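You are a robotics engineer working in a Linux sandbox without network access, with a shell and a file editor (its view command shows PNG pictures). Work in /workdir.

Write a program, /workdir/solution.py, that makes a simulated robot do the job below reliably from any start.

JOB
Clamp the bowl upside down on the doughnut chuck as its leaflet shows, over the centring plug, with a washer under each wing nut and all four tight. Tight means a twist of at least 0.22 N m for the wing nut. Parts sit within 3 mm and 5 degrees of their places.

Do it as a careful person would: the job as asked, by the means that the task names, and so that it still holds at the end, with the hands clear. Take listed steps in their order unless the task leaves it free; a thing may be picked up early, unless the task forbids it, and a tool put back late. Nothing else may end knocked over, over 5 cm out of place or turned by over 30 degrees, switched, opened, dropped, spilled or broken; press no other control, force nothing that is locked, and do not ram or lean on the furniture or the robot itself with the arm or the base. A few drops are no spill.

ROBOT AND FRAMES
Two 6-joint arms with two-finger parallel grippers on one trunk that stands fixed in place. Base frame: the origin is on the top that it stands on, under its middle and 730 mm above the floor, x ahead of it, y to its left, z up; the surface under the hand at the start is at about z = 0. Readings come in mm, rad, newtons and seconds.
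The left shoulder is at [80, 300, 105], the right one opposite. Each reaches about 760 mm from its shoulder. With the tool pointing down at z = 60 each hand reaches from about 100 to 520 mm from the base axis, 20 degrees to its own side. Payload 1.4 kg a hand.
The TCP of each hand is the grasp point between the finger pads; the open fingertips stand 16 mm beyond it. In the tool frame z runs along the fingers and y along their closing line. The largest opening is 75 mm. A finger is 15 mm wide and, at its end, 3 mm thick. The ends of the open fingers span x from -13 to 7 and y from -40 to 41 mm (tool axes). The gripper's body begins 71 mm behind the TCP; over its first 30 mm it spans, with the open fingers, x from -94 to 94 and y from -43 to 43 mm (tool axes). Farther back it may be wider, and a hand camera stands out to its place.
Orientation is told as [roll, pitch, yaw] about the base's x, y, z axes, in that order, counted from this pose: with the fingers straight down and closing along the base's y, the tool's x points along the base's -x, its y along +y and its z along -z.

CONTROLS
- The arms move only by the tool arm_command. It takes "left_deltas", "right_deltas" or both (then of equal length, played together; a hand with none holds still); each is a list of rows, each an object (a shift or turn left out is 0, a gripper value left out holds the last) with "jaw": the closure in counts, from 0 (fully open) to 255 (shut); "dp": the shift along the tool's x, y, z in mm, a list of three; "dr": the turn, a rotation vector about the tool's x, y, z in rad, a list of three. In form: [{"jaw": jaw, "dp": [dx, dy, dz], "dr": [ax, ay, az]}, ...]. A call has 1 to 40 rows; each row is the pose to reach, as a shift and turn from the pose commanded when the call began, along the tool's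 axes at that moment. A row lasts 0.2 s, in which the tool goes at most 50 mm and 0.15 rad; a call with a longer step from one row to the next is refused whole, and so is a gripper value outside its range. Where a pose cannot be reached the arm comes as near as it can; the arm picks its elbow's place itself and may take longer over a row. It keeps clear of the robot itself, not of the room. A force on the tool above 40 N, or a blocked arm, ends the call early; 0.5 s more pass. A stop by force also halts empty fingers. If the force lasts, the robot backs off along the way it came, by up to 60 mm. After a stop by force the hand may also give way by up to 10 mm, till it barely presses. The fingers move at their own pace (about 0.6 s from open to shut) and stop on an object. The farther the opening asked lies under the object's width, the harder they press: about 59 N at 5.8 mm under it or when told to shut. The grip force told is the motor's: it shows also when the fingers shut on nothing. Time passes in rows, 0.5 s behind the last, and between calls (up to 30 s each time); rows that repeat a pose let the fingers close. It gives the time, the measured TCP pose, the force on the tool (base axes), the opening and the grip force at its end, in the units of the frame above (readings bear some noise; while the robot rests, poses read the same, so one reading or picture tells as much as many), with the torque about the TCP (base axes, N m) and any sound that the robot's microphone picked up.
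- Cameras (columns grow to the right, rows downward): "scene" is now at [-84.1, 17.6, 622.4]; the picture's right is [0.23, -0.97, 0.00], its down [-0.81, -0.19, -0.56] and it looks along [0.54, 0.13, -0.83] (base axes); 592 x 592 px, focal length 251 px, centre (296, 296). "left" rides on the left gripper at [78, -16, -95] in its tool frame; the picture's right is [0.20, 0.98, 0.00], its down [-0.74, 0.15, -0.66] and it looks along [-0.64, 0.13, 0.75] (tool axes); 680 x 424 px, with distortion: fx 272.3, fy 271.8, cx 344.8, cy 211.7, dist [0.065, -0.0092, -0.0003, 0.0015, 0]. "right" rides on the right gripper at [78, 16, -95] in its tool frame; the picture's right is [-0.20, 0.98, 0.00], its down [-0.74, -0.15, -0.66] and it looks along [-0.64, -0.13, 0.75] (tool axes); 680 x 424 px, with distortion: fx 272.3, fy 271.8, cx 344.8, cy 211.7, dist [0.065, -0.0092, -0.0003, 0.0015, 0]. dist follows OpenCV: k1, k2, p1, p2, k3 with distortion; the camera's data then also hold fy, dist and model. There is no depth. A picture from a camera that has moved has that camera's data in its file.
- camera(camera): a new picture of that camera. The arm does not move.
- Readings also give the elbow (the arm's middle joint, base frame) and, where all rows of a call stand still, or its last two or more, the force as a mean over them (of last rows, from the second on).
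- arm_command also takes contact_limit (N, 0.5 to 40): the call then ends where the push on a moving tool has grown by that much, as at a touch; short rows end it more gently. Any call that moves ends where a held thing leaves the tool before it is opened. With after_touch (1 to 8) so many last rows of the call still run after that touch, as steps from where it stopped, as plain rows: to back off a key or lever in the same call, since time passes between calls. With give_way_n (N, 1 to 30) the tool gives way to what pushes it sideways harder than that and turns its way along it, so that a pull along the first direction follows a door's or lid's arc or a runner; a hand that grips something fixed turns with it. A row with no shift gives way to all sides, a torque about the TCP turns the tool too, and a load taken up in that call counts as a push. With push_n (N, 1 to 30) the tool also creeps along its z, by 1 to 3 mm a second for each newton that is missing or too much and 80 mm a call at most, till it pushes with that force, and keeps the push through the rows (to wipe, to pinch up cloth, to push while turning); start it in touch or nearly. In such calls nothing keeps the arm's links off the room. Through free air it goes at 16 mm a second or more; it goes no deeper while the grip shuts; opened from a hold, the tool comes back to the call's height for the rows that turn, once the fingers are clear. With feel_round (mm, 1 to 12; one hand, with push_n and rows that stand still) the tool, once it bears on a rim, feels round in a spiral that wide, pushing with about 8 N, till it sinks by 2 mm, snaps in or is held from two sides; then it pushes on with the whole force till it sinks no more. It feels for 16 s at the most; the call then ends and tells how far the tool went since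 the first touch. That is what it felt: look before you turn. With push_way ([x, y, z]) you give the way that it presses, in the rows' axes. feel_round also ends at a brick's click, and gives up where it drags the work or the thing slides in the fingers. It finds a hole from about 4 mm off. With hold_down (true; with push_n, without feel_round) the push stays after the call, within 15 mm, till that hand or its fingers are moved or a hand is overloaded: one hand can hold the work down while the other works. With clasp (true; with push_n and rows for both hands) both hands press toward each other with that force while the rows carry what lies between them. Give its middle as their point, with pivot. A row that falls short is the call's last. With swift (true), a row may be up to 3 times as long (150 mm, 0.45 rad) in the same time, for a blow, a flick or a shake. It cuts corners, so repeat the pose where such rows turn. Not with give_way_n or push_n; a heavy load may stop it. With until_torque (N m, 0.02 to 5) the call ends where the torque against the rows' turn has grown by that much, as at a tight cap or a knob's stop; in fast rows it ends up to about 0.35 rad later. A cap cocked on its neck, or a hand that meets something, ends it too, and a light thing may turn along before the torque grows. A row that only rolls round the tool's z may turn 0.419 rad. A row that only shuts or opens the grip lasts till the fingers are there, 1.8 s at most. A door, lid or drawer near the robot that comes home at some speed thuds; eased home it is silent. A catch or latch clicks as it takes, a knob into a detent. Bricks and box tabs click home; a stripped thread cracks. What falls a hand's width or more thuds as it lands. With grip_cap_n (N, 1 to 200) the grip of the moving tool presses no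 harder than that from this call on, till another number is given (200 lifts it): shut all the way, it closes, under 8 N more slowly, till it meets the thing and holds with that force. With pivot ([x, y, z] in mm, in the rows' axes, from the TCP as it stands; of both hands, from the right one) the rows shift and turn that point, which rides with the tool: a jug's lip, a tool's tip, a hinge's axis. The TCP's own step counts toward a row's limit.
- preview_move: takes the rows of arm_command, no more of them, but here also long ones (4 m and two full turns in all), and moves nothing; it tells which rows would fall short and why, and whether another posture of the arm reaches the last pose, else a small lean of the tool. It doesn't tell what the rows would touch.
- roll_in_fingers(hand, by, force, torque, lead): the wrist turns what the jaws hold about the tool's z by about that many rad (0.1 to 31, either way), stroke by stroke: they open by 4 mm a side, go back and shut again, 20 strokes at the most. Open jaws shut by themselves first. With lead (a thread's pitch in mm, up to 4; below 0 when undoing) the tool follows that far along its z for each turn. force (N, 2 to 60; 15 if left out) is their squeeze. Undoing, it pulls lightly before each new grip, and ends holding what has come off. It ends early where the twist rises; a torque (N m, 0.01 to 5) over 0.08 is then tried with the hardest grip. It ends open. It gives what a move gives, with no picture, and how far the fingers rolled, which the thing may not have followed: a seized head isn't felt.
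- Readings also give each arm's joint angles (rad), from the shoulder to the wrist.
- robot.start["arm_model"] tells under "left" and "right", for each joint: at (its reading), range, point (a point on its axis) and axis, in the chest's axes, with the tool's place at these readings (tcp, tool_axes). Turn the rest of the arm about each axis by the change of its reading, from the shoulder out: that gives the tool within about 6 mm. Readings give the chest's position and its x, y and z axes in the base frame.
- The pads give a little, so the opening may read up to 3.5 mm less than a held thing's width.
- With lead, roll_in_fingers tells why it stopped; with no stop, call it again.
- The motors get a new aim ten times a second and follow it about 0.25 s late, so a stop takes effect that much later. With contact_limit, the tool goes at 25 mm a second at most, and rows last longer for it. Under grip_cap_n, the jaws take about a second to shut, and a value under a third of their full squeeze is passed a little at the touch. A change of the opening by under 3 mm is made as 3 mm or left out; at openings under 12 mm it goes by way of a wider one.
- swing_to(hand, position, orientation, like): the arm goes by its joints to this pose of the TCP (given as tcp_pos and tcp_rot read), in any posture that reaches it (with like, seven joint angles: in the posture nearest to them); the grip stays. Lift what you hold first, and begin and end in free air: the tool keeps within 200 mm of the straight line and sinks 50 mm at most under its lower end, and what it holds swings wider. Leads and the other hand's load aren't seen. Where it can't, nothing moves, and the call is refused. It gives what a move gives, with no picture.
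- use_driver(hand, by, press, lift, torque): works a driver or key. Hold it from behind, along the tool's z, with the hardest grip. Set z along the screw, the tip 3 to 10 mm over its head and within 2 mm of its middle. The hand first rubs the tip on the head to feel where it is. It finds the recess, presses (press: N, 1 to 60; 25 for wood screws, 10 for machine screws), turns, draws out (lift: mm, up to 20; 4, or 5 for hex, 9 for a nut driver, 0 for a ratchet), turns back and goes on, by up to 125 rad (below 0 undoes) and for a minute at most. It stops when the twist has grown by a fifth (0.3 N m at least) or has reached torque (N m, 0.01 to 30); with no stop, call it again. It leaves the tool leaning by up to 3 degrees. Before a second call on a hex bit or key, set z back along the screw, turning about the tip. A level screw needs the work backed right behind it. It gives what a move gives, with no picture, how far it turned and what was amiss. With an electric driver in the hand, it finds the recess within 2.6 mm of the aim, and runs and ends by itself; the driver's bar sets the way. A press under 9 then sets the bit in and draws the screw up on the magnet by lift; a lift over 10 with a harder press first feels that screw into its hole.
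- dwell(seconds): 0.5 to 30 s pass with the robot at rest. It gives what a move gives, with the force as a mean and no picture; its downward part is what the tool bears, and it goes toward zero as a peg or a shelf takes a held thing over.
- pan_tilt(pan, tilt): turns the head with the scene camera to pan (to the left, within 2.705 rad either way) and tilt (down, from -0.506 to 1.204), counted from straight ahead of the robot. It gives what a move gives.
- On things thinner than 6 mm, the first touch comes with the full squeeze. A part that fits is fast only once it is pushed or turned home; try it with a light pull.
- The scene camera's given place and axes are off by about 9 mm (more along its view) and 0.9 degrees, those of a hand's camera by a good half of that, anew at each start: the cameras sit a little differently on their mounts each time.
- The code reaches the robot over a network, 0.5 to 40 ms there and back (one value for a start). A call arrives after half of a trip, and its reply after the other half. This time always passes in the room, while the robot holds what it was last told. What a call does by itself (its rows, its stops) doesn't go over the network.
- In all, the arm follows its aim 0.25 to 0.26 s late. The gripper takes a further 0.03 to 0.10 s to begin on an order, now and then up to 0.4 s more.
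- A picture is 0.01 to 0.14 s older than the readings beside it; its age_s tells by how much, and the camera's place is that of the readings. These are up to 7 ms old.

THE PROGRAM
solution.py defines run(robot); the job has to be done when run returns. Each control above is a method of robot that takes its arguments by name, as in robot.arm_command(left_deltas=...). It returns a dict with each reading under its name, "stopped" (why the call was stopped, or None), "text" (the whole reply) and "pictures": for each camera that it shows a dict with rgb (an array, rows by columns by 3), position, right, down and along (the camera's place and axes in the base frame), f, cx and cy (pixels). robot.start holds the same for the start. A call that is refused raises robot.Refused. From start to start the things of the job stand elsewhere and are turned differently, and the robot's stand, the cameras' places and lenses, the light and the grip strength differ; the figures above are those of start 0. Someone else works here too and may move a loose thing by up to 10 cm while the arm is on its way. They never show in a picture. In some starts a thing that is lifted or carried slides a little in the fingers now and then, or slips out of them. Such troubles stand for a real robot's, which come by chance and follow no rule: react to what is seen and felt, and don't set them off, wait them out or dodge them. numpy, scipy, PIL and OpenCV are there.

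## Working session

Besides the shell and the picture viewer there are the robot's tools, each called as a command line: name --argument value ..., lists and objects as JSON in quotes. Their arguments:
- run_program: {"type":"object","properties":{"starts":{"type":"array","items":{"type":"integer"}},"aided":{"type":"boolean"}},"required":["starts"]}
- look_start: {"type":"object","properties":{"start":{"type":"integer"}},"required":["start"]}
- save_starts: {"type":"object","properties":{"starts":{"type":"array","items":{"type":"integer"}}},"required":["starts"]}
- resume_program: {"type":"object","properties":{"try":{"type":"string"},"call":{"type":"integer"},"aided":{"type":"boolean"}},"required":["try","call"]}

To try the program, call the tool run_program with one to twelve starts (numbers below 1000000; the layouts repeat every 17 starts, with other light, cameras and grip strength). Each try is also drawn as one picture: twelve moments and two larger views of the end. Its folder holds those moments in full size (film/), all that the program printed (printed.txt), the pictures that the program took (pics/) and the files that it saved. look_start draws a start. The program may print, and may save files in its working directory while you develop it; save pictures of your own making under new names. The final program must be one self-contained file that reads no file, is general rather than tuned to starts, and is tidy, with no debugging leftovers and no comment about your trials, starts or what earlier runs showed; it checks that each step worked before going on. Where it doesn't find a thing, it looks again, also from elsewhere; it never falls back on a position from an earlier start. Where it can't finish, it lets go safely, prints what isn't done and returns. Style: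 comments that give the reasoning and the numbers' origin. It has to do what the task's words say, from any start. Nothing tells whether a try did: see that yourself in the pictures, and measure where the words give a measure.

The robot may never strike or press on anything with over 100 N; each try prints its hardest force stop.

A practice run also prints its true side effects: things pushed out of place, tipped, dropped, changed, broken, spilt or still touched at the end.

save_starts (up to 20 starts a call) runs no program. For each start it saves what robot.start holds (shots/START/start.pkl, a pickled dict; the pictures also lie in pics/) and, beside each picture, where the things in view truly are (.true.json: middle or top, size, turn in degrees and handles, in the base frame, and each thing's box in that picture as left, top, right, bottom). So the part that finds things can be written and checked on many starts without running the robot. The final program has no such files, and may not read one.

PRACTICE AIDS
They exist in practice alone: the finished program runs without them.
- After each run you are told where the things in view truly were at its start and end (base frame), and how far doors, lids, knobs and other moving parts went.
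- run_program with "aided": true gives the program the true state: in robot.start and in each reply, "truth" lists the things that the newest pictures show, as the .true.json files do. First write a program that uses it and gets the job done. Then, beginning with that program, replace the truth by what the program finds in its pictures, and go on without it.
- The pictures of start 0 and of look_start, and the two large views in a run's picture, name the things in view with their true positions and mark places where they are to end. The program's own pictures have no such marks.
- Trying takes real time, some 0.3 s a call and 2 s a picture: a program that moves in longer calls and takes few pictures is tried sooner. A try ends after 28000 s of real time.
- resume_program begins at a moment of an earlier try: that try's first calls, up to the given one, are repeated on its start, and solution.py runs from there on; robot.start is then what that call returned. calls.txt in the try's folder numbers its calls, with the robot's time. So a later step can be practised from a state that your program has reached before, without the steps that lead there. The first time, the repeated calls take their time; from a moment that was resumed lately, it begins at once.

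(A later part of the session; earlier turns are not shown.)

```bash
cd /workdir; cat src/g_sight.py src/h_calib.py
```

```text
# ---------------------------------------------------------------- fitting shapes to a picture

class Fit(collections.namedtuple("Fit", "pose support shown slope miss")):
    """support: the share of the outline in sight that lies on edges; shown: the share in sight;
    slope and miss: the least-squares equations that the edges give for a step from this pose."""

    @property
    def merit(self):
        return self.support * min(1, 0.45 + self.shown)


class View:
    """One picture. All poses here are in its camera's frame."""

    def __init__(self, lab, focal, centre, distortion=(0, 0, 0, 0, 0), up=-UP):
        self.up = up
        self.lab, self.focal, self.centre, self.distortion = lab, np.array(focal), np.array(centre), distortion
        self.size = np.array(lab.shape[1::-1])
        slopes = [cv2.Sobel(lab, -1, 1 - k, k, scale=1 / 8) for k in (0, 1)]
        xx, xy, yy = [(slopes[i] * slopes[j]).sum(2) for i, j in ((0, 0), (0, 1), (1, 1))]
        self.tensor = np.dstack([xx + yy + 1e-6, xx - yy, 2 * xy])
        # Most of a picture is plain, so the median slope is its grain; an edge has to stand out from that.
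        self.grain = max(1.0, 2.5 * float(np.sqrt(np.median(xx + yy))))

    @classmethod
    def of(cls, picture):
        lab = cv2.cvtColor(picture["rgb"].astype(np.float32) / 255, cv2.COLOR_RGB2Lab)
        return cls(cv2.GaussianBlur(lab, (0, 0), 0.6) * np.float32([1, 1.5, 1.5]),
                   (picture["f"], picture.get("fy", picture["f"])), (picture["cx"], picture["cy"]),
                   picture.get("dist", (0, 0, 0, 0, 0)), camera_pose(picture)[Z, :3])

    def project(self, points):
        x, y = np.moveaxis(points[..., :2] / np.maximum(points[..., 2:], 1), -1, 0)
        k1, k2, p1, p2, k3 = self.distortion
        r = np.minimum(x * x + y * y, 3.5)  # beyond the picture's corners the polynomial folds back
        gain = 1 + r * (k1 + r * (k2 + r * k3))
        return self.centre + self.focal * np.stack([x * gain + 2 * p1 * x * y + p2 * (r + 2 * x * x),
                                                    y * gain + 2 * p2 * x * y + p1 * (r + 2 * y * y)], axis=-1)

    def shows(self, points, border=3):
        pixels = self.project(points)
        return (points[..., Z] > 20) & (pixels > border).all(-1) & (pixels < self.size - 1 - border).all(-1)

    def in_sight(self, points, blockers, border=3):
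        """Which points show and are not hidden by one of the blockers, each a shape and its pose."""
        seen = self.shows(points, border)
        for shape, pose in blockers:
            back = inv(pose)
            seen[seen] = ~shape.hides(place(back), apply(back, points[seen]))
        return seen

    def motion(self, points, origin):
        """Pixels that points move per step [shift, turn about origin] of their body."""
        moves = np.concatenate([np.broadcast_to(np.eye(3), (len(points), 3, 3)),
                                np.cross(np.eye(3), (points - origin)[:, None])], axis=1)
        return (self.project(points[:, None] + 1e-3 * moves) - self.project(points)[:, None]).swapaxes(1, 2) * 1e3

    def trace(self, shape, pose, blockers, count):
        """The edges in sight: points, pixels, normals in the picture, weights, and the share in sight."""
        points, along, weights = shape.outline(place(inv(pose)), self.up @ pose[:3, :3], count)
        points, along = apply(pose, points), along @ pose[:3, :3].T
        seen = self.in_sight(points, blockers)
        points, pixels = points[seen], self.project(points[seen])
        normals = unit(self.project(points + 0.1 * along[seen]) - pixels)[:, ::-1] * [1, -1]
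        return points, pixels, normals, weights[seen], seen.sum() / max(len(seen), 1)

    def agreement(self, tensor, cos, sin):
        """0 to 1: is there an edge whose normal's doubled angle has this cosine and sine?"""
        total = tensor[..., 0]
        aligned = np.maximum((tensor[..., 1] * cos + tensor[..., 2] * sin) / total, 0)
        return total / (total + self.grain ** 2) * aligned ** 2

    def responses(self):
        """For eight directions: is such an edge within a pixel or two? Busy places count less."""
        maps = [cv2.blur(cv2.dilate(self.agreement(self.tensor, float(np.cos(a)), float(np.sin(a))), None), (3, 3))
                for a in np.arange(8) * np.pi / 4]
        return np.array(maps) - cv2.blur(np.mean(maps, axis=0), (15, 15))

    def match(self, pixels, normals, weights, reach):
        """How well an outline agrees with the picture at each shift of up to reach = (columns, rows)."""
        total, span = np.zeros(2 * reach[::-1] + 1, np.float32), 2 * reach + 1
        directions = np.round(heading(normals) * 8 / np.pi).astype(int) % 8
        corners = np.round(pixels).astype(int) - reach
        lows, highs = np.maximum(corners, 0), np.minimum(corners + span, self.size)
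        for k, weight, (x, y), (x0, y0), (x1, y1) in zip(directions, weights.tolist(), corners, lows, highs):
            total[y0 - y:y1 - y, x0 - x:x1 - x] += weight * self.responses[k, y0:y1, x0:x1]
        return total / weights.sum()

    def edges(self, pixels, normals, reach):
        """Along each normal: the distance to the likeliest edge within reach, and how clear it is."""
        steps = np.arange(-reach - 1, reach + 1.01, 0.5)
        lines = pixels[:, None] + steps[:, None] * normals[:, None]
        profile = sum(cv2.remap(self.lab, (lines + t * normals[:, None, ::-1] * [1, -1]).astype(np.float32), None,
                                cv2.INTER_CUBIC, borderMode=cv2.BORDER_REPLICATE) for t in (-1.2, 0, 1.2))
        slope = np.linalg.norm(profile[:, 2:] - profile[:, :-2], axis=2)
        before, here, after, steps = slope[:, :-2], slope[:, 1:-1], slope[:, 2:], steps[2:-2]
        merit = ((here > before) & (here >= after)) * np.sqrt(here) * np.exp(-(steps / reach) ** 2)
        best = np.arange(len(pixels)), merit.argmax(1)
        offsets = steps[best[1]] + np.clip(0.25 * (after - before)[best] / np.maximum((2 * here - before - after)[best], 1e-6), -0.5, 0.5)
        tensor = cv2.remap(self.tensor, (pixels + offsets[:, None] * normals)[:, None].astype(np.float32), None,
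                           cv2.INTER_LINEAR, borderMode=cv2.BORDER_REPLICATE)[:, 0]
        doubled = 2 * heading(normals)
        return offsets, (merit[best] > 0) * self.agreement(tensor, np.cos(doubled), np.sin(doubled))

    def refine(self, kind, pose, guess, spread, blockers):
        """Draw a pose on to the edges near it. The guess, with its covariance, holds what they leave open."""
        prior = np.linalg.inv(spread)
        for reach in (5, 4, 3, 3, 2, 2, 2):
            points, pixels, normals, weights, shown = self.trace(kind.shape, pose, blockers, 200)
            if len(points) < 12:
                return None
            offsets, clear = self.edges(pixels, normals, reach)
            J = (normals[:, None] @ self.motion(points, place(pose)))[:, 0]
            if not kind.turns:
                J[:, 3:] -= np.outer(J[:, 3:] @ pose[:3, Z], pose[:3, Z])
            # Edges are good to about half a pixel, but points closer than 3 pixels repeat each other.
            density = min(1.0, np.median(np.linalg.norm(pixels[:, None] - pixels, axis=2)) / 90)
            step = np.zeros(6)
            for _ in range(4):
                w = density * weights * clear / 0.5 ** 2 / (1 + ((offsets - J @ step) / (0.3 * reach)) ** 2)
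                step = np.linalg.solve(J.T * w @ J + prior, J.T * w @ offsets + prior @ gap(pose, guess))
            pose, offsets = moved(pose, step), offsets - J @ step
        support = np.average(clear * np.exp(-0.5 * offsets ** 2), weights=weights)
        slope, miss = np.split(np.linalg.qr(np.c_[J, offsets] * np.sqrt(w)[:, None], mode="r")[:6], [6], axis=1)
        return Fit(pose, support, shown, slope, miss[:, 0])

    def locate(self, kind, guesses, spread, blockers, rng, tries=4):
        """The best fit near one of the guesses, or None if too little of the thing can be in sight."""
        root, options = np.linalg.cholesky(spread), []
        for guess in guesses:
            corners = apply(guess, kind.shape.corners[::len(kind.shape.corners) // 30 + 1])
            corners = corners[self.shows(corners, border=-40)]
            if not len(corners):
                continue
            # Sliding the outline covers 16 pixels either way. What else is open takes random poses.
            moves = self.motion(corners, place(guess))
            slide = moves.mean(0)
            sizes = np.linalg.svd((moves @ root).reshape(-1, 6), compute_uv=False) / np.sqrt(len(corners))
            count = int(min(300, np.maximum(sizes / [5, 5, 0.8, 0.8, 0.8, 0.8][:len(sizes)], 1).prod()))
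            across = slide @ spread @ slide.T + np.eye(2)
            reach = np.minimum(3.5 * np.sqrt(np.diag(across)), 16).astype(int)
            for step in np.vstack([np.zeros(6), rng.normal(0, 1.2, (count - 1, 6)) @ root.T]):
                _, pixels, normals, weights, shown = self.trace(kind.shape, moved(guess, step), blockers, 90)
                if shown > 0.18 and len(pixels) > 10:
                    _, score, _, at = cv2.minMaxLoc(self.match(pixels, normals, weights, reach))
                    step = step + spread @ slide.T @ np.linalg.solve(across, at - reach)
                    options.append((score * min(1, 0.5 + shown), moved(guess, step), guess))
        fits = []
        for _, pose, guess in sorted(options, key=lambda o: -o[0])[:tries]:
            fit = self.refine(kind, pose, guess, spread, blockers)
            if fit is not None:
                doubt = np.sum(np.linalg.solve(root, gap(guess, fit.pose)) ** 2)
                fits.append((fit.merit - 0.003 * doubt, fit, guess))
        if not fits:
            return None
        _, fit, guess = max(fits, key=lambda f: f[0])
        axis = fit.pose[:3, Z]
        if kind is RING and axis @ spread[3:, 3:] @ axis > 0.04 ** 2:
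            turn = self.turn_of_holes(fit.pose, blockers)
            if turn is None:
                return fit._replace(slope=fit.slope @ block_diag(np.eye(3), np.eye(3) - np.outer(axis, axis)))
            pose = fit.pose @ rot(Z, turn)
            return self.refine(kind, pose, guess @ rot(Z, heading((inv(guess) @ pose)[:3, X])), spread, blockers)
        return fit

    def turn_of_holes(self, pose, blockers):
        """The holes are too little of the ring's outline to lead a fit, but they are dark: how far off are they?"""
        points = apply(pose @ rot(Z, np.arange(360) * DEG), [STUDS[0] + RING_THICKNESS * UP])[:, 0]
        light = cv2.remap(self.lab[..., 0], self.project(points)[None].astype(np.float32), None, cv2.INTER_LINEAR)[0]
        dark = (1 - light / (median_filter(light, 21, mode="wrap") + 1)) * self.in_sight(points, blockers)
        dark = np.sort(uniform_filter(dark, 5, mode="wrap").reshape(4, 90), axis=0)[-2:].mean(axis=0)
        return wrap(np.argmax(dark) * DEG, np.pi / 2) if dark.max() > 0.17 else None


# ---------------------------------------------------------------- calibration

ABOUT_Z = 3 + Z
HEAD_SPREAD = np.r_[5, 5, 13, np.full(3, 0.01)]  # the scene camera sits about 9 mm and 0.9 degrees off


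def turned(T):
    """Takes steps from the axes of T to those it is given in."""
    return np.kron(np.eye(2), T[:3, :3])


def camera_pose(picture):
    T = shift(*picture["position"])
    T[:3, :3] = Rotation.from_matrix(np.c_[picture["right"], picture["down"], picture["along"]]).as_matrix()
    return T


class Eye:
    """Where a camera was for one picture, as a function of the errors that are being fitted."""

    def __init__(self, picture, arm=None):
        self.told, self.name = camera_pose(picture), arm.side if arm else "scene"
        if arm:
            self.q, self.slack, self.mount = arm.q, arm.slack, arm.mount

    def on_tool(self, errors):
        return self.mount @ nudge(errors[..., MOUNT])

    def pose(self, errors):
        if self.name == "scene":
            return self.told @ nudge(errors)
        return true_tool(self.name, errors, self.q, self.slack) @ self.on_tool(errors)


def with_slopes(function, errors):
    """A pose that depends on the errors, and its steps per error along its own axes."""
    poses = function(errors + 1e-5 * np.eye(len(errors) + 1, len(errors), -1))
    return poses[0], step_of(inv(poses[0]) @ poses[1:]).T / 1e-5


class Calibration:
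    """Fits the errors of both arms and of all cameras, and the places of things, to all sightings.

    The hands truly lie centimetres from where they are read, but always by the same rule, so a
    thing seen from many postures tells that rule. A sighting's thing is None for the fingers.
    """

    def __init__(self, arms):
        self.errors = {"left": arms["left"].errors, "right": arms["right"].errors, "scene": np.zeros(6)}
        n = len(ARM_GUESS)
        self.spans = {"left": slice(0, n), "right": slice(n, 2 * n), "scene": slice(2 * n, 2 * n + 6)}
        self.sightings = []
        self.spread = np.diag(np.r_[ARM_SPREAD, ARM_SPREAD, HEAD_SPREAD] ** 2)

    def enter(self, thing):
        """Begin a thing's record, or begin it anew."""
        if thing not in self.spans:
            self.spans[thing] = slice(len(self.spread), len(self.spread) + 6)
            self.spread = np.pad(self.spread, (0, 6))
        span = self.spans[thing]
        self.spread[span] = self.spread[:, span] = 0
        self.spread[span, span] = np.diag(thing.spread ** 2)
        self.sightings = [sighting for sighting in self.sightings if sighting[1] is not thing]

    def doubt(self, thing, *axes):
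        """How far a thing may be off along these axes (mm) or about them (rad)."""
        return np.sqrt(np.diag(self.spread)[self.spans[thing]][list(axes)].sum())

    def camera(self, eye, on_tool=False):
        return with_slopes(eye.on_tool if on_tool else eye.pose, self.errors[eye.name])

    def relative(self, eye, camera, pose, thing):
        """A pose in the camera's frame, and its steps per unknown."""
        T, slopes = inv(camera[0]) @ pose, camera[1]
        J = np.zeros((6, len(self.spread)))
        J[:, self.spans[eye.name]] = -slopes
        J[:3, self.spans[eye.name]] += np.cross(place(T), slopes[3:].T).T
        if thing is not None:
            J[:, self.spans[thing]] = turned(camera[0]).T
        return T, J

    @staticmethod
    def floor(eye, kind, T):
        """What no fit explains: play in the arm, and edges that blur by a quarter of a pixel."""
        sight, blur = place(T), 0.25 / 270 * np.linalg.norm(place(T)) / kind.shape.radius
        play = 1.5 if eye.name == "scene" else 0.2 + 0.0007 * np.linalg.norm(sight)
        return block_diag(play ** 2 * np.eye(3) + blur ** 2 * np.outer(sight, sight), (0.002 + 1.5 * blur) ** 2 * np.eye(3))

    def expect(self, eye, kind, pose, thing=None, on_tool=False):
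        """Where a thing should show in a picture, with the covariance."""
        T, J = self.relative(eye, self.camera(eye, on_tool), pose, thing)
        return T, J @ self.spread @ J.T + self.floor(eye, kind, T)

    def add(self, eye, kind, thing, fit):
        whiten = np.linalg.inv(np.linalg.cholesky(np.eye(6) + fit.slope @ self.floor(eye, kind, fit.pose) @ fit.slope.T))
        self.sightings.append((eye, thing, fit.pose, whiten @ fit.slope, whiten @ fit.miss))

    def adjust(self, rounds=2):
        things = [key for key in self.spans if isinstance(key, Thing)]
        prior = np.concatenate([ARM_SPREAD, ARM_SPREAD, HEAD_SPREAD] + [thing.spread for thing in things]) ** -2.0
        for count in range(rounds):
            pull = np.concatenate([ARM_GUESS - self.errors["left"], ARM_GUESS - self.errors["right"], -self.errors["scene"]]
                                  + [gap(thing.pose, thing.guess) for thing in things])
            camera = functools.lru_cache(None)(self.camera)
            slopes, misses = [], []
            for eye, thing, seen, slope, miss in self.sightings:
                T, J = self.relative(eye, camera(eye, thing is None), thing.pose if thing else np.eye(4), thing)
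                slopes.append(slope @ J)
                misses.append(miss - slope @ gap(seen, T))
            J, misses, step = np.vstack(slopes), np.concatenate(misses), None
            for _ in range(4):
                # A sighting that the others contradict loses its say.
                w = 1.0 if step is None else np.repeat(1 / (1 + ((misses - J @ step).reshape(-1, 6) ** 2).sum(1) / 16), 6)
                normal = J.T * w @ J + np.diag(prior)
                step = np.linalg.solve(normal, J.T * w @ misses + prior * pull)
            for name, errors in self.errors.items():
                errors += step[self.spans[name]]
            for thing in things:
                thing.pose = moved(thing.pose, step[self.spans[thing]])
        self.spread = np.linalg.inv(normal)
```

```bash
cd /workdir; cat src/a_base.py src/d_arm.py
```

```text
"""Clamp a bowl on a doughnut chuck: plug, bowl, ring, four washers, four wing nuts.

Lengths are in mm, angles in rad, forces in N; a pose is a 4x4 matrix in the robot's base frame.
"""
import collections
import contextlib
import functools
import itertools
import re

import cv2
import numpy as np
from scipy.linalg import block_diag
from scipy.ndimage import median_filter, uniform_filter
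from scipy.spatial import ConvexHull
from scipy.spatial.transform import Rotation

DEG = np.pi / 180
X, Y, Z = 0, 1, 2
UP = np.array([0.0, 0.0, 1.0])


class Setback(Exception):
    """A step did not work out; it can be tried again after a fresh look."""


class Defeat(Exception):
    """A step has failed too often to be tried again."""


class Stopped(Setback):
    """The controller has ended a move early."""


# ---------------------------------------------------------------- poses

def unit(v):
    return v / np.maximum(np.linalg.norm(v, axis=-1, keepdims=True), 1e-12)


def wrap(angle, period=2 * np.pi):
    return (angle + period / 2) % period - period / 2


def rot(axis, angle):
    """Turn about a coordinate axis; an array of angles gives an array of poses."""
    i, j = (axis + 1) % 3, (axis + 2) % 3
    T = np.zeros(np.shape(angle) + (4, 4))
    T[..., axis, axis] = T[..., 3, 3] = 1
    T[..., i, i] = T[..., j, j] = np.cos(angle)
    T[..., j, i] = np.sin(angle)
    T[..., i, j] = -T[..., j, i]
    return T


def shift(x=0.0, y=0.0, z=0.0):
    T = np.zeros(np.broadcast(x, y, z).shape + (4, 4)) + np.eye(4)
    T[..., 0, 3], T[..., 1, 3], T[..., 2, 3] = x, y, z
    return T


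def nudge(step):
    """Pose of a step [shift, rotation vector]."""
    step = np.asarray(step, float)
    T = shift(step[..., 0], step[..., 1], step[..., 2])
    T[..., :3, :3] = Rotation.from_rotvec(step[..., 3:].reshape(-1, 3)).as_matrix().reshape(T[..., :3, :3].shape)
    return T


def step_of(T):
    """Inverse of nudge."""
    turn = Rotation.from_matrix(T[..., :3, :3].reshape(-1, 3, 3)).as_rotvec()
    return np.concatenate([T[..., :3, 3], turn.reshape(T[..., :3, 3].shape)], axis=-1)


def gap(A, B):
    """Shift and turn that take A to B, along the base's axes."""
    return np.r_[B[:3, 3] - A[:3, 3], Rotation.from_matrix(B[:3, :3] @ A[:3, :3].T).as_rotvec()]


def moved(T, step):
    """T after such a shift and turn."""
    out = nudge(step) @ T
    out[:3, 3] = T[:3, 3] + step[:3]
    return out


def inv(T):
    return np.linalg.inv(T)


def place(T):
    return T[..., :3, 3]


def apply(T, points):
    return np.asarray(points, float) @ np.swapaxes(T[..., :3, :3], -1, -2) + T[..., None, :3, 3]


def heading(v):
    return np.arctan2(v[..., 1], v[..., 0])


def tilt_of(T):
    return np.arccos(np.clip(T[..., 2, 2], -1, 1))


def level(T):
    """The upright pose with the same place and heading."""
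    return shift(*place(T)) @ rot(Z, heading(T[:3, X]))


def between(A, B, count):
    """Poses on the straight way from A (left out) to B."""
    step = step_of(inv(A) @ B)
    return A @ nudge(np.linspace(0, 1, count + 1)[1:, None] * step)


def pointing(yaw, lean=0.0, side=0.0):
    """Tool axes: fingers down, then leaning outward along the yaw, and sideways."""
    return rot(Z, yaw) @ rot(Y, -np.asarray(lean)) @ rot(X, side) @ rot(Y, np.pi)


# ---------------------------------------------------------------- kinematics

# Link offsets, joint axes and ranges as robot.start["arm_model"] gives them, with all six
# angles counted the same way on both arms.
LINKS = [((0, 0, 0), Z), ((20, 0, 0), Y), ((0, 0, 264), Y), ((-60, 0, 245), Y), ((0, 0, 74), X), ((0, 0, 0), Z)]
FLANGE_TO_TCP = shift(44, 0, 166.3)
SHOULDER = {"left": shift(60, 300, 105), "right": shift(60, -300, 105)}
UPPER_ARM, FOREARM, ELBOW_BEND = 264.0, np.hypot(60, 245), np.arctan2(60, 245)
# The first joint is kept to the half in front; the elbow is kept off the stretched arm.
LOWEST = np.array([-2.5, -1.536, ELBOW_BEND + 0.12, -1.536, -1.536, -2.059])
HIGHEST = np.array([2.5, 2.059, 3.054, 1.536, 1.536, 2.059])


def frames(side, q):
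    """Poses of the six links and, last, of the TCP; q may be an array of postures."""
    T, out = SHOULDER[side], []
    for j, (offset, axis) in enumerate(LINKS):
        T = T @ shift(*offset) @ rot(axis, q[..., j])
        out.append(T)
    return np.stack(out + [T @ FLANGE_TO_TCP], axis=-3)


def forward(side, q):
    return frames(side, q)[..., 6, :, :]


def inverse(side, T):
    """Joint angles for tool poses, elbow up; NaN beyond reach."""
    W = inv(SHOULDER[side]) @ T @ inv(FLANGE_TO_TCP)
    q0 = heading(place(W))
    W = rot(Z, -q0) @ W
    pitch = np.arctan2(W[..., 0, 2], W[..., 2, 2]) % (2 * np.pi)
    q4 = -np.arcsin(np.clip(W[..., 1, 2], -1, 1))
    q5 = np.arctan2(W[..., 1, 0], W[..., 1, 1])
    r = W[..., 0, 3] - 20 - 74 * np.sin(pitch)
    z = W[..., 2, 3] - 74 * np.cos(pitch)
    cosine = (r * r + z * z - UPPER_ARM ** 2 - FOREARM ** 2) / (2 * UPPER_ARM * FOREARM)
    bend = np.arccos(np.where(np.abs(cosine) <= 1, cosine, np.nan))
    q1 = np.arctan2(r, z) - np.arctan2(FOREARM * np.sin(bend), UPPER_ARM + FOREARM * np.cos(bend))
    q2 = bend + ELBOW_BEND
    return np.stack([q0, q1, q2, pitch - q1 - q2, q4, q5], axis=-1)


def joint_axes(F):
    return np.stack([F[..., j, :3, axis] for j, (_, axis) in enumerate(LINKS)], axis=-2)


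def jacobian(side, q, point=(0, 0, 0)):
    """Motion [shift, turn] of a point that rides with the tool, per joint."""
    F = frames(side, q)
    axes = joint_axes(F)
    return np.vstack([np.cross(axes, apply(F[6], [point]) - place(F[:6])).T, axes.T])


def room_left(q):
    """How far the nearest joint is from its end; negative beyond reach."""
    return np.nan_to_num(np.minimum(q - LOWEST, HIGHEST - q).min(axis=-1), nan=-1.0)


# Rough link masses (kg) with their link and centre. They only shape the sag; its size is fitted.
MASSES = [(1.2, 1, (0, 0, 132)), (1.0, 2, (-30, 0, 122)), (0.4, 3, (0, 0, 37)), (0.35, 4, (0, 0, 15)),
          (0.7, 5, (4, 0, 76))]


def weight_torque(side, q):
    """What the arm's own weight asks of each joint, in N m."""
    F = frames(side, q)
    axes, torque = joint_axes(F), np.zeros(np.shape(q))
    for mass, link, centre in MASSES:
        lever = apply(F[..., link, :, :], [centre]) - place(F[..., :link + 1, :, :])
        torque[..., :link + 1] += (axes[..., :link + 1, :] * np.cross(lever, -9.81e-3 * mass * UP)).sum(-1)
    return torque


# ---------------------------------------------------------------- the arms

# The servos act like springs (N m per rad: torque read over distance from the command), and a
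# joint comes to rest about DRAG short of its command, and by DRAG_PER_LOAD more for each N m that it bears.
STIFFNESS = np.array([80.0, 80, 80, 10, 10, 10])
DRAG = np.array([3.2, 2.3, 2.5, 5, 6, 6]) * 1e-3
DRAG_PER_LOAD = np.array([0, 1, 1, 2.5, 0, 0]) * 1e-3
OPEN = 75.0
DOWNWARD = np.diag([-1.0, 1, -1])  # the tool's axes from which its orientation is counted

# What is fitted anew for each arm: joint offsets, sag per N m of weight, the first joint's backlash,
# the seat of the arm and that of its camera. Guesses and spreads are those of calibrations by camera.
OFFSETS, SAG, SLACK, SEAT, MOUNT = slice(0, 6), slice(6, 10), 10, slice(11, 17), slice(17, 23)
ARM_GUESS = np.r_[0, 0.007, 0, 0, 0, 0, 5e-4, 6e-4, 0.009, 0.016, -0.002, 0, 0, 0, 0, -0.0145, 0, np.zeros(6)]
ARM_SPREAD = np.r_[0.008, 0.008, 0.01, 0.04, 0.03, 0.045, 4e-4, 4e-4, 0.004, 0.004, 0.001,
                   3, 3, 3, 0.005, 0.006, 1e-5, 4, 3.5, 6, 0.007, 0.007, 0.007]
# The hand is read within millimetres even where the wrist is degrees off, so the seat makes up for
# what the wrist's offsets do to the TCP in a common posture.
WRIST_LEVERS = jacobian("left", np.array([0, 0.44, 1.33, 1.37, 0, 0]))[:3] * [0, 0, 0, 1, 1, 1]


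def joint_errors(side, errors, q, slack):
    """True joint angles less the read ones."""
    out = errors[..., OFFSETS] + np.zeros(np.shape(q))
    out[..., 1:5] += errors[..., SAG] * weight_torque(side, q)[..., 1:5]
    out[..., 0] += errors[..., SLACK] * slack
    return out


def seat(side, errors):
    step = errors[..., SEAT].copy()
    step[..., :3] -= errors[..., OFFSETS] @ WRIST_LEVERS.T
    return SHOULDER[side] @ nudge(step) @ inv(SHOULDER[side])


def true_tool(side, errors, q, slack):
    return seat(side, errors) @ forward(side, q + joint_errors(side, errors, q, slack))


class Arm:
    """One arm: its readings, its fitted errors, and moves in true coordinates."""

    def __init__(self, robot, side):
        self.robot, self.side, self.other = robot, side, None
        self.errors = ARM_GUESS.copy()
        self.slack = 0.0          # which side of its backlash the first joint lies on, -1 to 1
        self.opening = OPEN       # as last asked for
        self.held = None          # the kind of thing in the fingers ...
        self.hold = None          # ... its pose in the tool's frame ...
        self.held_width = 0.0     # ... and what the fingers read on it
        self.unlucky = []         # postures in which the present step has met a setback
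        self.read(robot.start)
        self.aim = self.q.copy()  # the posture last commanded ...
        self.adrift = False       # ... which is known only roughly after a stop or a shortfall
        self.mount = inv(forward(side, self.q)) @ camera_pose(robot.start["pictures"][side])

    def read(self, reply):
        """Take in a reply. Angles read in steps of 0.1 degree, the TCP finer, so they are merged."""
        side = self.side
        a = np.array(reply[side + "_joint angles"], float)
        mirror = -1 if side == "left" else 1
        q = np.array([mirror * a[0], a[1], a[3], a[4], mirror * (a[5] - np.pi / 2), mirror * a[6]])
        told = shift(*reply[side + "_tcp_pos"])
        told[:3, :3] = Rotation.from_euler("xyz", reply[side + "_tcp_rot"]).as_matrix() @ DOWNWARD
        weight = 1 / np.repeat([0.1, 6e-4], 3)
        J = jacobian(side, q) * weight[:, None]
        self.q = q + np.linalg.solve(J.T @ J + np.eye(6) / 8e-4 ** 2, J.T @ (gap(forward(side, q), told) * weight))
        self.width = reply[side + "_gripper_width"]
        self.squeeze = reply[side + "_finger_force"]
        self.force, self.twist = np.array(reply[side + "_wrist_force"]), reply[side + "_moment"][Z]

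    @property
    def pose(self):
        return true_tool(self.side, self.errors, self.q, self.slack)

    def posture(self, T):
        """The readings at which the tool is truly at T."""
        q = inverse(self.side, inv(seat(self.side, self.errors)) @ T)
        return q - joint_errors(self.side, self.errors, q, 0)

    def links(self, q):
        return seat(self.side, self.errors) @ frames(self.side, q + joint_errors(self.side, self.errors, q, 0))

    def drag(self, q):
        return DRAG + DRAG_PER_LOAD * np.abs(weight_torque(self.side, q))

    def strain(self, q, force=(0, 0, 0), point=(0, 0, 0), torque=(0, 0, 0)):
        """How far the command must lead to carry the load and to exert a force and torque."""
        need = jacobian(self.side, q, point).T @ np.r_[np.multiply(force, 1e-3), torque]
        if self.held is not None:
            need += jacobian(self.side, q, place(self.hold))[Z] * 9.81e-3 * GRIPS[self.held].mass
        return need / STIFFNESS

    def exerted(self, point=(0, 0, 0)):
        """Force at a point of the tool, and torque about the upright, that explain the joints' lag."""
        lag, drag = self.aim - self.q - self.strain(self.q), self.drag(self.q)
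        J = jacobian(self.side, self.q, point)[[0, 1, 2, 5]].T * [1e-3, 1e-3, 1e-3, 1]
        return np.linalg.lstsq(J / (STIFFNESS * drag)[:, None], lag / drag, rcond=None)[0]

    def play(self, postures, opening=None, pace=1.0, **options):
        """Command postures one after the other, in as many rows and calls as the limits ask for."""
        rows, at = [], self.aim
        for q in np.clip(postures, LOWEST + 0.005, HIGHEST - 0.005):
            for count in itertools.count(1):
                way = np.linspace(at, q, count + 1)
                T = forward(self.side, way)
                steps = np.linalg.norm(step_of(inv(T[:-1]) @ T[1:]).reshape(-1, 2, 3), axis=2)
                if (steps < np.multiply(pace, (46, 0.14))).all():
                    break
            rows.extend(way[1:])
            at = q
        for first in range(0, len(rows), 40):
            part = np.array(rows[first:first + 40])
            steps = step_of(inv(forward(self.side, self.aim)) @ forward(self.side, part))
            deltas = [{"dp": s[:3].tolist(), "dr": s[3:].tolist()} for s in steps]
            if opening is not None:
                deltas[0]["jaw"] = int(round(255 * (1 - opening / OPEN)))
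                self.opening = opening
            before = self.q
            reply = self.robot.arm_command(**{self.side + "_deltas": deltas}, **options)
            self.read(reply)
            self.aim = part[-1]
            trail = self.q[0] - np.r_[before[0], part[:, 0]]
            far = trail[np.abs(trail) > 0.015]
            self.slack = np.sign(far[-1]) if far.size else np.clip(self.slack + trail[0] / 0.002, -1, 1)
            alarm = re.search(r"row (\d+).*left the tool", reply["stopped"] or "")
            short = "out of reach" in reply["text"]
            if reply["stopped"]:
                # A stop sets the command of both arms to where they are, but one that has been pushing then springs back.
                self.other.read(reply)
                self.aim, self.other.aim, self.adrift = self.q.copy(), self.other.q.copy(), True
            elif short:
                short = np.linalg.norm(place(forward(self.side, self.aim) - forward(self.side, self.q))) > 20
                self.rest()
            # A knock on a held thing can pass for its loss; the fingers tell whether it is still there.
            if alarm and (self.held is None or abs(self.width - self.held_width) < 1):
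                return self.play(np.reshape(rows[first + int(alarm[1]):], (-1, 6)), pace=pace, **options)
            if reply["stopped"] or short:
                raise Stopped(f"the {self.side} arm stopped short ({reply['stopped'] or 'out of reach'})")

    def rest(self):
        """Command the posture that the arm has. Rows count from the last command, so that must be known."""
        self.adrift, q = True, self.q + self.strain(self.q)
        T, mirror = forward(self.side, q), -1 if self.side == "left" else 1
        with contextlib.suppress(self.robot.Refused):
            self.read(self.robot.swing_to(
                hand=self.side, position=place(T).tolist(),
                orientation=Rotation.from_matrix(T[:3, :3] @ DOWNWARD).as_euler("xyz").tolist(),
                like=[mirror * q[0], q[1], 0, q[2], q[3], mirror * q[4] + np.pi / 2, mirror * q[5]]))
            self.aim, self.adrift = q, False

    def follow(self, postures, force=(0, 0, 0), point=(0, 0, 0), **options):
        """Go through postures, leading each joint by its drag, its load and a force (or one for each posture)."""
        postures = np.atleast_2d(postures)
        if np.isnan(postures).any():
            raise Setback(f"out of the {self.side} arm's reach")
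        aims, at = [], self.q
        for q, push in zip(postures, np.broadcast_to(force, (len(postures), 3))):
            aims.append(q + self.drag(q) * np.clip((q - at) / 0.004, -1, 1) + self.strain(q, push, point))
            at = q
        self.play(aims, **options)

    def glide(self, T, stride=10.0, **options):
        """Go straight to T, so many mm a row."""
        step = step_of(inv(self.pose) @ T)
        count = int(max(np.linalg.norm(step[:3]) / stride, np.linalg.norm(step[3:]) / 0.12)) + 1
        self.follow(self.posture(between(self.pose, T, count)), **options)

    def settle(self, T, point=(0, 0, 0), within=0.6, height=1.2, angle=0.015, tries=12):
        """Bring a point of the tool to its place in T, in free air.

        The joints stick and then slip by about 5 mrad, so small corrections cannot be shared out
        among all six. Each try moves only the set of joints that promises the smallest miss.
        """
        weight = 1 / np.array([within, within, height, angle, angle, angle])
        extra = np.zeros(6)
        for attempt in range(tries + 1):
            q = self.q
            miss = gap(self.pose @ shift(*point), T @ shift(*point)) * weight
            if attempt == tries or (np.linalg.norm(miss[:3]) < 1 and np.linalg.norm(miss[3:]) < 1.5):
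                # A miss that stays that large points to a command that is not what it is thought to be.
                self.adrift |= np.linalg.norm(miss[:3] / weight[:3]) > 3
                return
            J, options = jacobian(self.side, q, point) * weight[:, None], []
            for chosen in list(itertools.product((False, True), repeat=6))[1:]:
                move = np.linalg.lstsq(J * chosen, miss, rcond=None)[0]
                move = np.sign(move) * np.maximum(np.abs(move), 0.0035) * chosen
                options.append((np.sum((miss - J @ move) ** 2) + np.sum((0.0015 * J * chosen) ** 2), move))
            move = min(options, key=lambda o: o[0])[1]
            extra = np.where(move * extra > 0, extra, 0)
            self.play([q + move + 0.8 * self.drag(q) * np.sign(move) + extra + self.strain(q)])
            extra = np.where(np.abs(self.q - q) > 0.002, 0, extra + 0.002 * np.sign(move))

    def shut(self, force):
        """Close on what is between the fingers; a capped grip takes about a second."""
        self.play([self.aim] * 6, opening=0, grip_cap_n=force)
        return self.width

    def open(self, opening):
        """Open the fingers; a wrist that is wound up is eased first, or it would spring."""
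        self.held = None
        if np.abs(self.aim - self.q).max() > 0.03:
            self.play([self.q])
        self.play([self.aim] * 2, opening=opening)
```

```bash
cd /workdir; cat src/l_hands.py src/m_job.py
```

```text
# ---------------------------------------------------------------- taking and putting

PRESS = 4.5  # what a part is pressed down with: enough to rule over the joints' friction


class Hands(Planner):
    """Takes things up and puts them down, by what the hand's own camera shows just before."""

    def local(self, shot, thing):
        """A thing's pose as the arm will meet it: the arm's remaining error is the same for this picture."""
        if thing not in shot.fits:
            return thing.pose
        pose = self.camera(shot) @ shot.fits[thing].pose
        return pose @ rot(Z, heading((inv(pose) @ thing.pose)[:3, X])) if thing.kind is RING else pose

    def approach(self, arm, tool, rise, opening=None):
        self.travel(arm, arm.posture(shift(z=rise) @ tool), opening)

    def rise(self, arm, height):
        """Straight up, and where the wrist runs out of travel, leaning."""
        q = arm.posture(between(arm.pose, shift(z=height) @ arm.pose, 4))
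        q = q[np.isfinite(q).all(axis=1)]
        if len(q):
            arm.follow(q)

    def holding(self, arm):
        return arm.held is not None and abs(arm.width - arm.held_width) < 0.25 * arm.held_width

    def check_hold(self, arm):
        if not self.holding(arm):
            raise Setback(f"the {arm.held.name} has slipped from the fingers")

    def hover(self, arm, thing, grasp, rise, opening):
        """Bring the hand over a thing that may have been nudged. Returns the thing, entered anew, and the last picture."""
        thing = self.renew(thing)
        # The ring's holes show only from above.
        if thing.kind is RING and not self.check(thing):
            raise Setback("the ring is not where it was")
        for last in (False, True):
            self.approach(arm, thing.pose @ grasp, rise, opening)
            shot = self.look(arm)
            if last or (thing in shot.fits and self.calibration.doubt(thing, X, Y) < 1.5):
                return thing, shot
            # It is gone, or dim from this side, or seen too flat. A look from above tells.
            if not self.check(thing, len(thing.sights) + 1):
                raise Setback(f"the {thing.kind.name} is not where it was")

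    def push(self, leg):
        """Push a thing along the bench, with the fingertips sliding lightly on what is below them."""
        arm, kind, way = leg.arm, leg.thing.kind, unit(leg.move)
        back = shift(*-RUN_UP * way)
        thing, shot = self.hover(arm, leg.thing, inv(leg.thing.pose) @ back @ leg.thing.pose @ leg.start, 20, 0)
        (start, end), tips = self.local(shot, thing) @ [leg.start, leg.end], (0, 0, TIP)
        arm.glide(shift(z=4) @ back @ start)
        arm.settle(shift(z=4) @ back @ start, tips, within=1.5, height=2, angle=0.05, tries=6)
        arm.follow(arm.posture(back @ start), force=-0.5 * UP, point=tips)
        # The arm gives by up to 10 mm a newton, so it has to lead by all that friction can ask for.
        force = (0.5 + 12 * GRIPS[kind].mass) * way - 0.5 * UP
        arm.follow(arm.posture(between(back @ start, end, int(np.linalg.norm(leg.move) / 4))), force=force, point=tips)
        self.things.remove(thing)
        self.rise(arm, 20)
        self.check(self.enter(kind, shift(*leg.move) @ thing.pose, kind.spread(12, 0.8)), 2)

    def rake(self, leg):
        """Take the ring, draw a thing nearer with it, and put the ring down again."""
        arm = self.fetch(RING, self.ways_to_rake(leg)[1].min(axis=1))
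        self.look_in_hand(arm)
        poses, costs = self.ways_to_rake(leg, inv(arm.hold)[None])
        if np.isinf(costs[self.number(arm)]).all():
            raise Setback("the ring lies badly in the fingers")
        pose, thing, way = poses[np.argmin(costs[self.number(arm)])], self.all_of(leg.kind)[0], unit(leg.move)
        self.approach(arm, pose @ inv(arm.hold), RISE)
        self.check_hold(arm)
        self.look_in_hand(arm)
        start = pose @ inv(arm.hold)
        edge = apply(inv(start), [place(pose) - RING_EDGE[X] * unit(UP - pose[Z, Z] * pose[:3, Z])])[0]
        arm.glide(start, stride=5)
        arm.settle(start, edge, within=2.5, height=2, angle=0.05, tries=6)
        end = shift(*leg.move + RAKE_RUN_UP * way) @ start
        arm.follow(arm.posture(between(start, end, int(np.linalg.norm(place(end - start)) / 4))),
                   force=5 * GRIPS[leg.kind].mass * way, point=edge)
        self.things.remove(thing)
        thing = self.enter(leg.kind, shift(*leg.move) @ thing.pose, leg.kind.spread(12, 0))
        arm.glide(shift(*-6 * way) @ end)
        self.rise(arm, RISE)
        self.set_aside(arm)
        self.check(thing, 2)

    def pick(self, leg):
        arm, kind = leg.arm, leg.thing.kind
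        thing, shot = self.hover(arm, leg.thing, leg.take @ leg.grasp, RISE, leg.opening)
        pose = self.local(shot, thing) @ leg.take
        tool = pose @ leg.grasp
        tips = (0, 0, TIP)
        arm.glide(shift(z=12) @ tool)
        arm.settle(shift(z=12) @ tool, tips, within=1.0, tries=5)
        # Fingers that have to come that near the bench are set on it: the joints are soft enough for that.
        lowest = apply(tool, [(x, 0, TIP) for x in (-FINGER_EDGE, FINGER_EDGE)])[:, Z].min() - self.floor_under(thing.middle)
        arm.glide(shift(z=-lowest - 2) @ tool if lowest < 2 else tool, stride=4)
        if lowest >= 2:
            arm.settle(tool, tips, within=1.5, height=0.9, angle=0.03, tries=3)
        arm.shut(GRIPS[kind].squeeze)
        self.things.remove(thing)
        # The pads centre the thing and square it; where it lies along them stays as it was.
        arm.held, arm.hold, arm.held_width = kind, inv(leg.grasp), arm.width
        arm.hold[[X, Z], 3] = (inv(arm.pose) @ pose)[[X, Z], 3]
        if abs(arm.width - leg.width) > 3.5:
            arm.open(leg.opening)
            self.rise(arm, RISE)
            self.make_sure(kind, pose)
            raise Setback(f"the fingers closed to {arm.held_width:.0f} mm on the {kind.name}")
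        self.rise(arm, RISE)
        self.check_hold(arm)

    def make_sure(self, kind, pose):
        """Enter a thing that should be near a pose, and make sure of it."""
        thing = self.enter(kind, pose, kind.spread(3, 0.15) * [1, 1, 3, 3, 3, 1])
        return thing if self.check(thing) else None

    def look_in_hand(self, arm):
        """Take a picture, and find in it how the held thing lies in the fingers; it may have slid."""
        shot = self.look(arm)
        tool, hand = inv(shot.eye.on_tool(arm.errors)), shot.robot[0]
        # It can swivel about the line between the pads, and slide along them.
        lever = np.eye(6)
        lever[:3, 3:] = np.cross(np.eye(3), place(arm.hold) - (0, 0, 10)).T
        root = turned(tool) @ lever * [1.2, 0.4, 1.2, 0.025, 0.05, 0.025]
        fits = [shot.view.locate(arm.held, [tool @ arm.hold], wide ** 2 * root @ root.T, [hand], self.rng, tries)
                for wide, tries in ((1, 2), (3, 6))]
        if None not in fits:
            fit = fits[1] if fits[1].support > fits[0].support + 0.06 else fits[0]
            if fit.support > 0.3:
                arm.hold = inv(tool) @ fit.pose
        return shot

    def let_go(self, arm, opening, rise=RISE):
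        arm.open(opening)
        self.rise(arm, rise)

    def set_down(self, arm, pose):
        """Rest the held thing on the bench."""
        kind = arm.held
        self.approach(arm, pose @ inv(arm.hold), RISE)
        self.check_hold(arm)
        self.look_in_hand(arm)
        tool = pose @ inv(arm.hold)
        arm.glide(shift(z=6) @ tool)
        arm.glide(shift(z=-2) @ tool, stride=3)
        pose = arm.pose @ arm.hold
        self.let_go(arm, min(arm.width + 15, OPEN))
        # It settles in the nearest of its ways to rest.
        rests = kind.rests[:2] + kind.rests[-1:] if kind is NUT else [np.eye(4)]
        rest = max(rests, key=lambda rest: rest[Z, :3] @ pose[Z, :3])
        pose = shift(*place(pose)[:2]) @ rot(Z, heading(pose[:3, X])) @ shift(*place(rest) * [-1, -1, 0]) @ rest
        thing = self.enter(kind, pose, (3, 3, 0.5, 0.03, 0.03, 0.15) if kind is NUT else kind.spread(3, 0.1))
        self.look(arm)
        self.check(thing, 2 if kind is NUT else 1)

    def set_aside(self, arm):
        """Put down a thing that lies badly in the fingers, as nearly upright as they can."""
        kind = arm.held
        tools = pointing(STRIDE * np.arange(24)[:, None], np.arange(-35, 66, 2.5) * DEG).reshape(-1, 4, 4)
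        poses = lowered(kind, tools @ arm.hold)
        poses[:, :2, 3] = 0
        poses[:, Z, 3] += np.maximum(3 - apply(poses @ inv(arm.hold), FINGER_BALLS[:, :3])[..., Z].min(axis=1), 0)
        poses = np.concatenate([shift(*spot) @ poses for spot in self.free_spots(kind, 12)] or [poses[:0]])
        costs = self.costs(arm, poses @ inv(arm.hold), RISE, arm.width + 15) + (kind is not NUT) * 30 * tilt_of(poses)
        if np.isinf(costs).all():
            raise Setback(f"no room to put the {kind.name} down")
        self.set_down(arm, poses[np.argmin(costs)])

    def fetch(self, kind, goal_costs):
        """Get a thing of this kind into the hand that can bring it to its place, and return that arm."""
        for _ in range(7):
            self.take_stock()
            things = [thing for thing in self.all_of(kind) if not thing.done]
            try:
                leg = self.plan(things, goal_costs)
            except Setback:
                # They may have been mistaken, or moved since, so they are searched for anew.
                for thing in things:
                    self.lose(thing)
                raise
            if not isinstance(leg, Leg):
                (self.push if isinstance(leg, Push) else self.rake)(leg)
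                continue
            self.pick(leg)
            if leg.put is None:
                return leg.arm
            self.set_down(leg.arm, leg.put)
        raise Setback(f"the {kind.name} does not come to rest as it should")


# ---------------------------------------------------------------- the job

# Heights of a part's underside over the bench: where it would first touch if it were off its place,
# and where it is let go. The ring is let go early, because the inner finger would meet the bowl.
TOUCH = {PLUG: 58.5, BOWL: 57.0, RING: STUD_TOP, WASHER: STUD_TOP, NUT: STUD_TOP}
RELEASE = {PLUG: CHUCK_TOP - 1, BOWL: CHUCK_TOP - 1, RING: RING_SEAT + 6, WASHER: RING_SEAT + RING_THICKNESS + 5, NUT: STUD_TOP - 3}
HOME = {PLUG: CHUCK_TOP, BOWL: CHUCK_TOP, RING: RING_SEAT, WASHER: RING_SEAT + RING_THICKNESS,
        NUT: RING_SEAT + RING_THICKNESS + WASHER_THICKNESS - 0.8}  # the cork gives a little
OVER_STUDS = STUD_TOP + 16
# How wide a part is rubbed about in one round after the other, from its start to its end. At 1 the aim
# circles by 2.5 mm and pushes sideways as hard as down, which takes the part some 3 mm round its place.
RUBS = [(0.2, 0.7), (0.7, 1.2), (1.2, 1.5), (1.5, 0.5), (0.5, 0.3)]


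class Job(Hands):
    @property
    def chuck(self):
        return self.all_of(CHUCK)[0]

    def goal(self, kind, at):
        """The stop over the chuck's middle or over one of its studs."""
        poses = self.chuck.pose @ shift(at[X], at[Y], RELEASE[kind]) @ (FINELY_ROUND if kind is NUT else alike(kind))
        # A far stud asks for more lean than the bench allows where the washer is taken; its hole has play for that.
        tilts = np.repeat([0, 6, 12] if kind is WASHER else [0], len(poses)) * DEG
        return Stop(np.resize(poses, (len(tilts), 4, 4)) @ rot(Y, -tilts), OVER_STUDS - RELEASE[kind], 30 * tilts)

    def goal_costs(self, kind, at, grasps=None):
        """By arm, pose and grasp. The more the tool leans, the flatter its camera sees the place."""
        lean = np.pi - tilt_of(GRIPS[kind].grasps if grasps is None else grasps)
        costs = self.table(kind, self.goal(kind, at), grasps) + (0.2 if kind in (PLUG, BOWL) else 0.8) * (lean / 0.52) ** 3
        if kind is NUT:
            # The thread takes a nut the more surely the farther it can be turned there, and seldom under 20 degrees.
            strides = free_strides(costs) / 3
            costs = np.where(strides >= 1, costs + 0.4 * (12 - strides) + 10 / (strides + 2) + 8 * np.maximum(2.5 - strides, 0), np.inf)
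        return costs

    def take(self, kind, at):
        """Get a part into the hand that can bring it to its place, and return that arm."""
        return self.fetch(kind, self.goal_costs(kind, at).min(axis=1))

    def misjudged(self, shot, point):
        """How far off its true place the arm that took this picture will meet a point near the chuck."""
        anchor = next((thing for thing in self.all_of(RING) if thing.done), self.chuck)
        return apply(self.local(shot, anchor) @ inv(anchor.pose), [point])[0] - point

    def aim(self, arm, at):
        """Bring the held part to just over its place, turned to suit how it is seen to lie in the fingers.

        Returns that place at the bench's height, as the arm will meet it.
        """
        kind, chosen = arm.held, None
        for _ in range(4):
            costs = self.goal_costs(kind, at, inv(arm.hold)[None])[self.number(arm), :, 0]
            if np.isinf(costs).all():
                raise Setback(f"the {kind.name} lies badly in the fingers")
            if chosen is not None and costs[chosen] < costs.min() + 3:
                break
            chosen, goal = np.argmin(costs), self.goal(kind, at)
            self.approach(arm, goal.poses[chosen] @ inv(arm.hold), goal.rise)
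            self.check_hold(arm)
            shot = self.look_in_hand(arm)
        else:
            raise Setback(f"the {kind.name} keeps sliding in the fingers")
        pose = self.goal(kind, at).poses[chosen]
        target = shift(*self.misjudged(shot, place(pose)) - RELEASE[kind] * UP) @ pose
        above = shift(z=TOUCH[kind] + 4) @ target @ inv(arm.hold)
        arm.glide(above)
        arm.settle(above, place(arm.hold), within=0.7, tries=8)
        return target

    def height(self, arm, target):
        return place(arm.pose @ arm.hold - target)[Z]

    def lower(self, arm, target, height):
        arm.glide(shift(z=height) @ target @ inv(arm.hold), stride=3)

    def rub(self, arm, target, widths):
        """Press the held part on what holds it up and circle with it, so that a hole finds its stud and does not jam."""
        phase, width = 0.95 * np.arange(20), np.linspace(*widths, 20)
        way = rot(Z, phase)[:, :3, X] * width[:, None]
        poses = shift(*(2.5 * way + (self.height(arm, target) - 1) * UP).T) @ target @ rot(Z, 0.03 * width * np.sin(1.7 * phase))
        arm.follow(arm.posture(poses @ inv(arm.hold)), force=PRESS * (0.8 * way - UP), point=place(arm.hold))

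    def work_on(self, arm, target):
        """Bring the held part down over its stud or studs; tells whether it went."""
        kind = arm.held
        # The wrist gives more than its readings tell, so a part that is held up may seem some mm lower.
        through = 0.4 * TOUCH[kind] + 0.6 * RELEASE[kind]
        self.lower(arm, target, TOUCH[kind] - 6)
        for widths in RUBS:
            if self.height(arm, target) > through:
                self.rub(arm, target, widths)
        went = self.height(arm, target) <= through
        self.lower(arm, target, RELEASE[kind] - 1 if went else TOUCH[kind] + 14)
        return went

    def sits(self, kind, at):
        """Is a part of this kind down in that place? Then it is done: the pin, the plug and the studs leave it no play.

        A part that has not gone on stands some mm higher, or askew. It cannot be lower than its place.
        """
        for thing in self.all_of(kind):
            off = place(inv(self.chuck.pose) @ thing.pose) - at - HOME[kind] * UP
            if np.linalg.norm(off[:2]) < 3.5 and -10 < off[Z] < (2.5 if kind is BOWL else 5) and tilt_of(thing.pose) < 5 * DEG:
                thing.done = True
                return True
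        return False

    def look_in_place(self, kind, at):
        """A part that has gone missing may have got to its place all the same, or part of the way down."""
        if self.missing(kind) > 0:
            way, tilt = (TOUCH[kind] - HOME[kind]) / 3, 0.01 if kind is NUT else 0.05
            thing = self.enter(kind, self.chuck.pose @ shift(at[X], at[Y], HOME[kind] + way),
                               (3, 3, way, tilt, tilt, 0.9 if kind is NUT else 1e-3))
            # Lower than its place it can only be something else: the chuck's disc is much like the ring.
            if self.check(thing, 2) and (len(thing.sights) < 2 or thing.pose[Z, 3] < HOME[kind] - 10):
                self.things.remove(thing)

    def seat(self, kind, at=(0, 0, 0)):
        self.look_in_place(kind, at)
        self.take_stock()
        if self.sits(kind, at):
            return
        arm = self.take(kind, at)
        if not any(self.work_on(arm, self.aim(arm, at)) for _ in range(3)):
            raise Setback(f"the {kind.name} does not go on")
        self.let_go(arm, arm.width + (7 if kind is RING else 12), OVER_STUDS - RELEASE[kind] + 5)
        thing = self.enter(kind, self.chuck.pose @ shift(at[X], at[Y], HOME[kind]), (2, 2, 3, 0.03, 0.03, 0.01 if kind.turns else 1e-3))
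        self.look(arm)
        if not any(self.check(thing, sights) and self.sits(kind, at) for sights in (2, 4)):
            raise Setback(f"the {kind.name} is not in its place")


def free_strides(costs):
    """For each heading of a nut (the second axis, which goes once round), by how many it can go on, half a turn at most."""
    return np.cumprod([np.roll(np.isfinite(costs), -k, axis=1) for k in range(costs.shape[1] // 2 + 1)], axis=0).sum(axis=0) - 1
```

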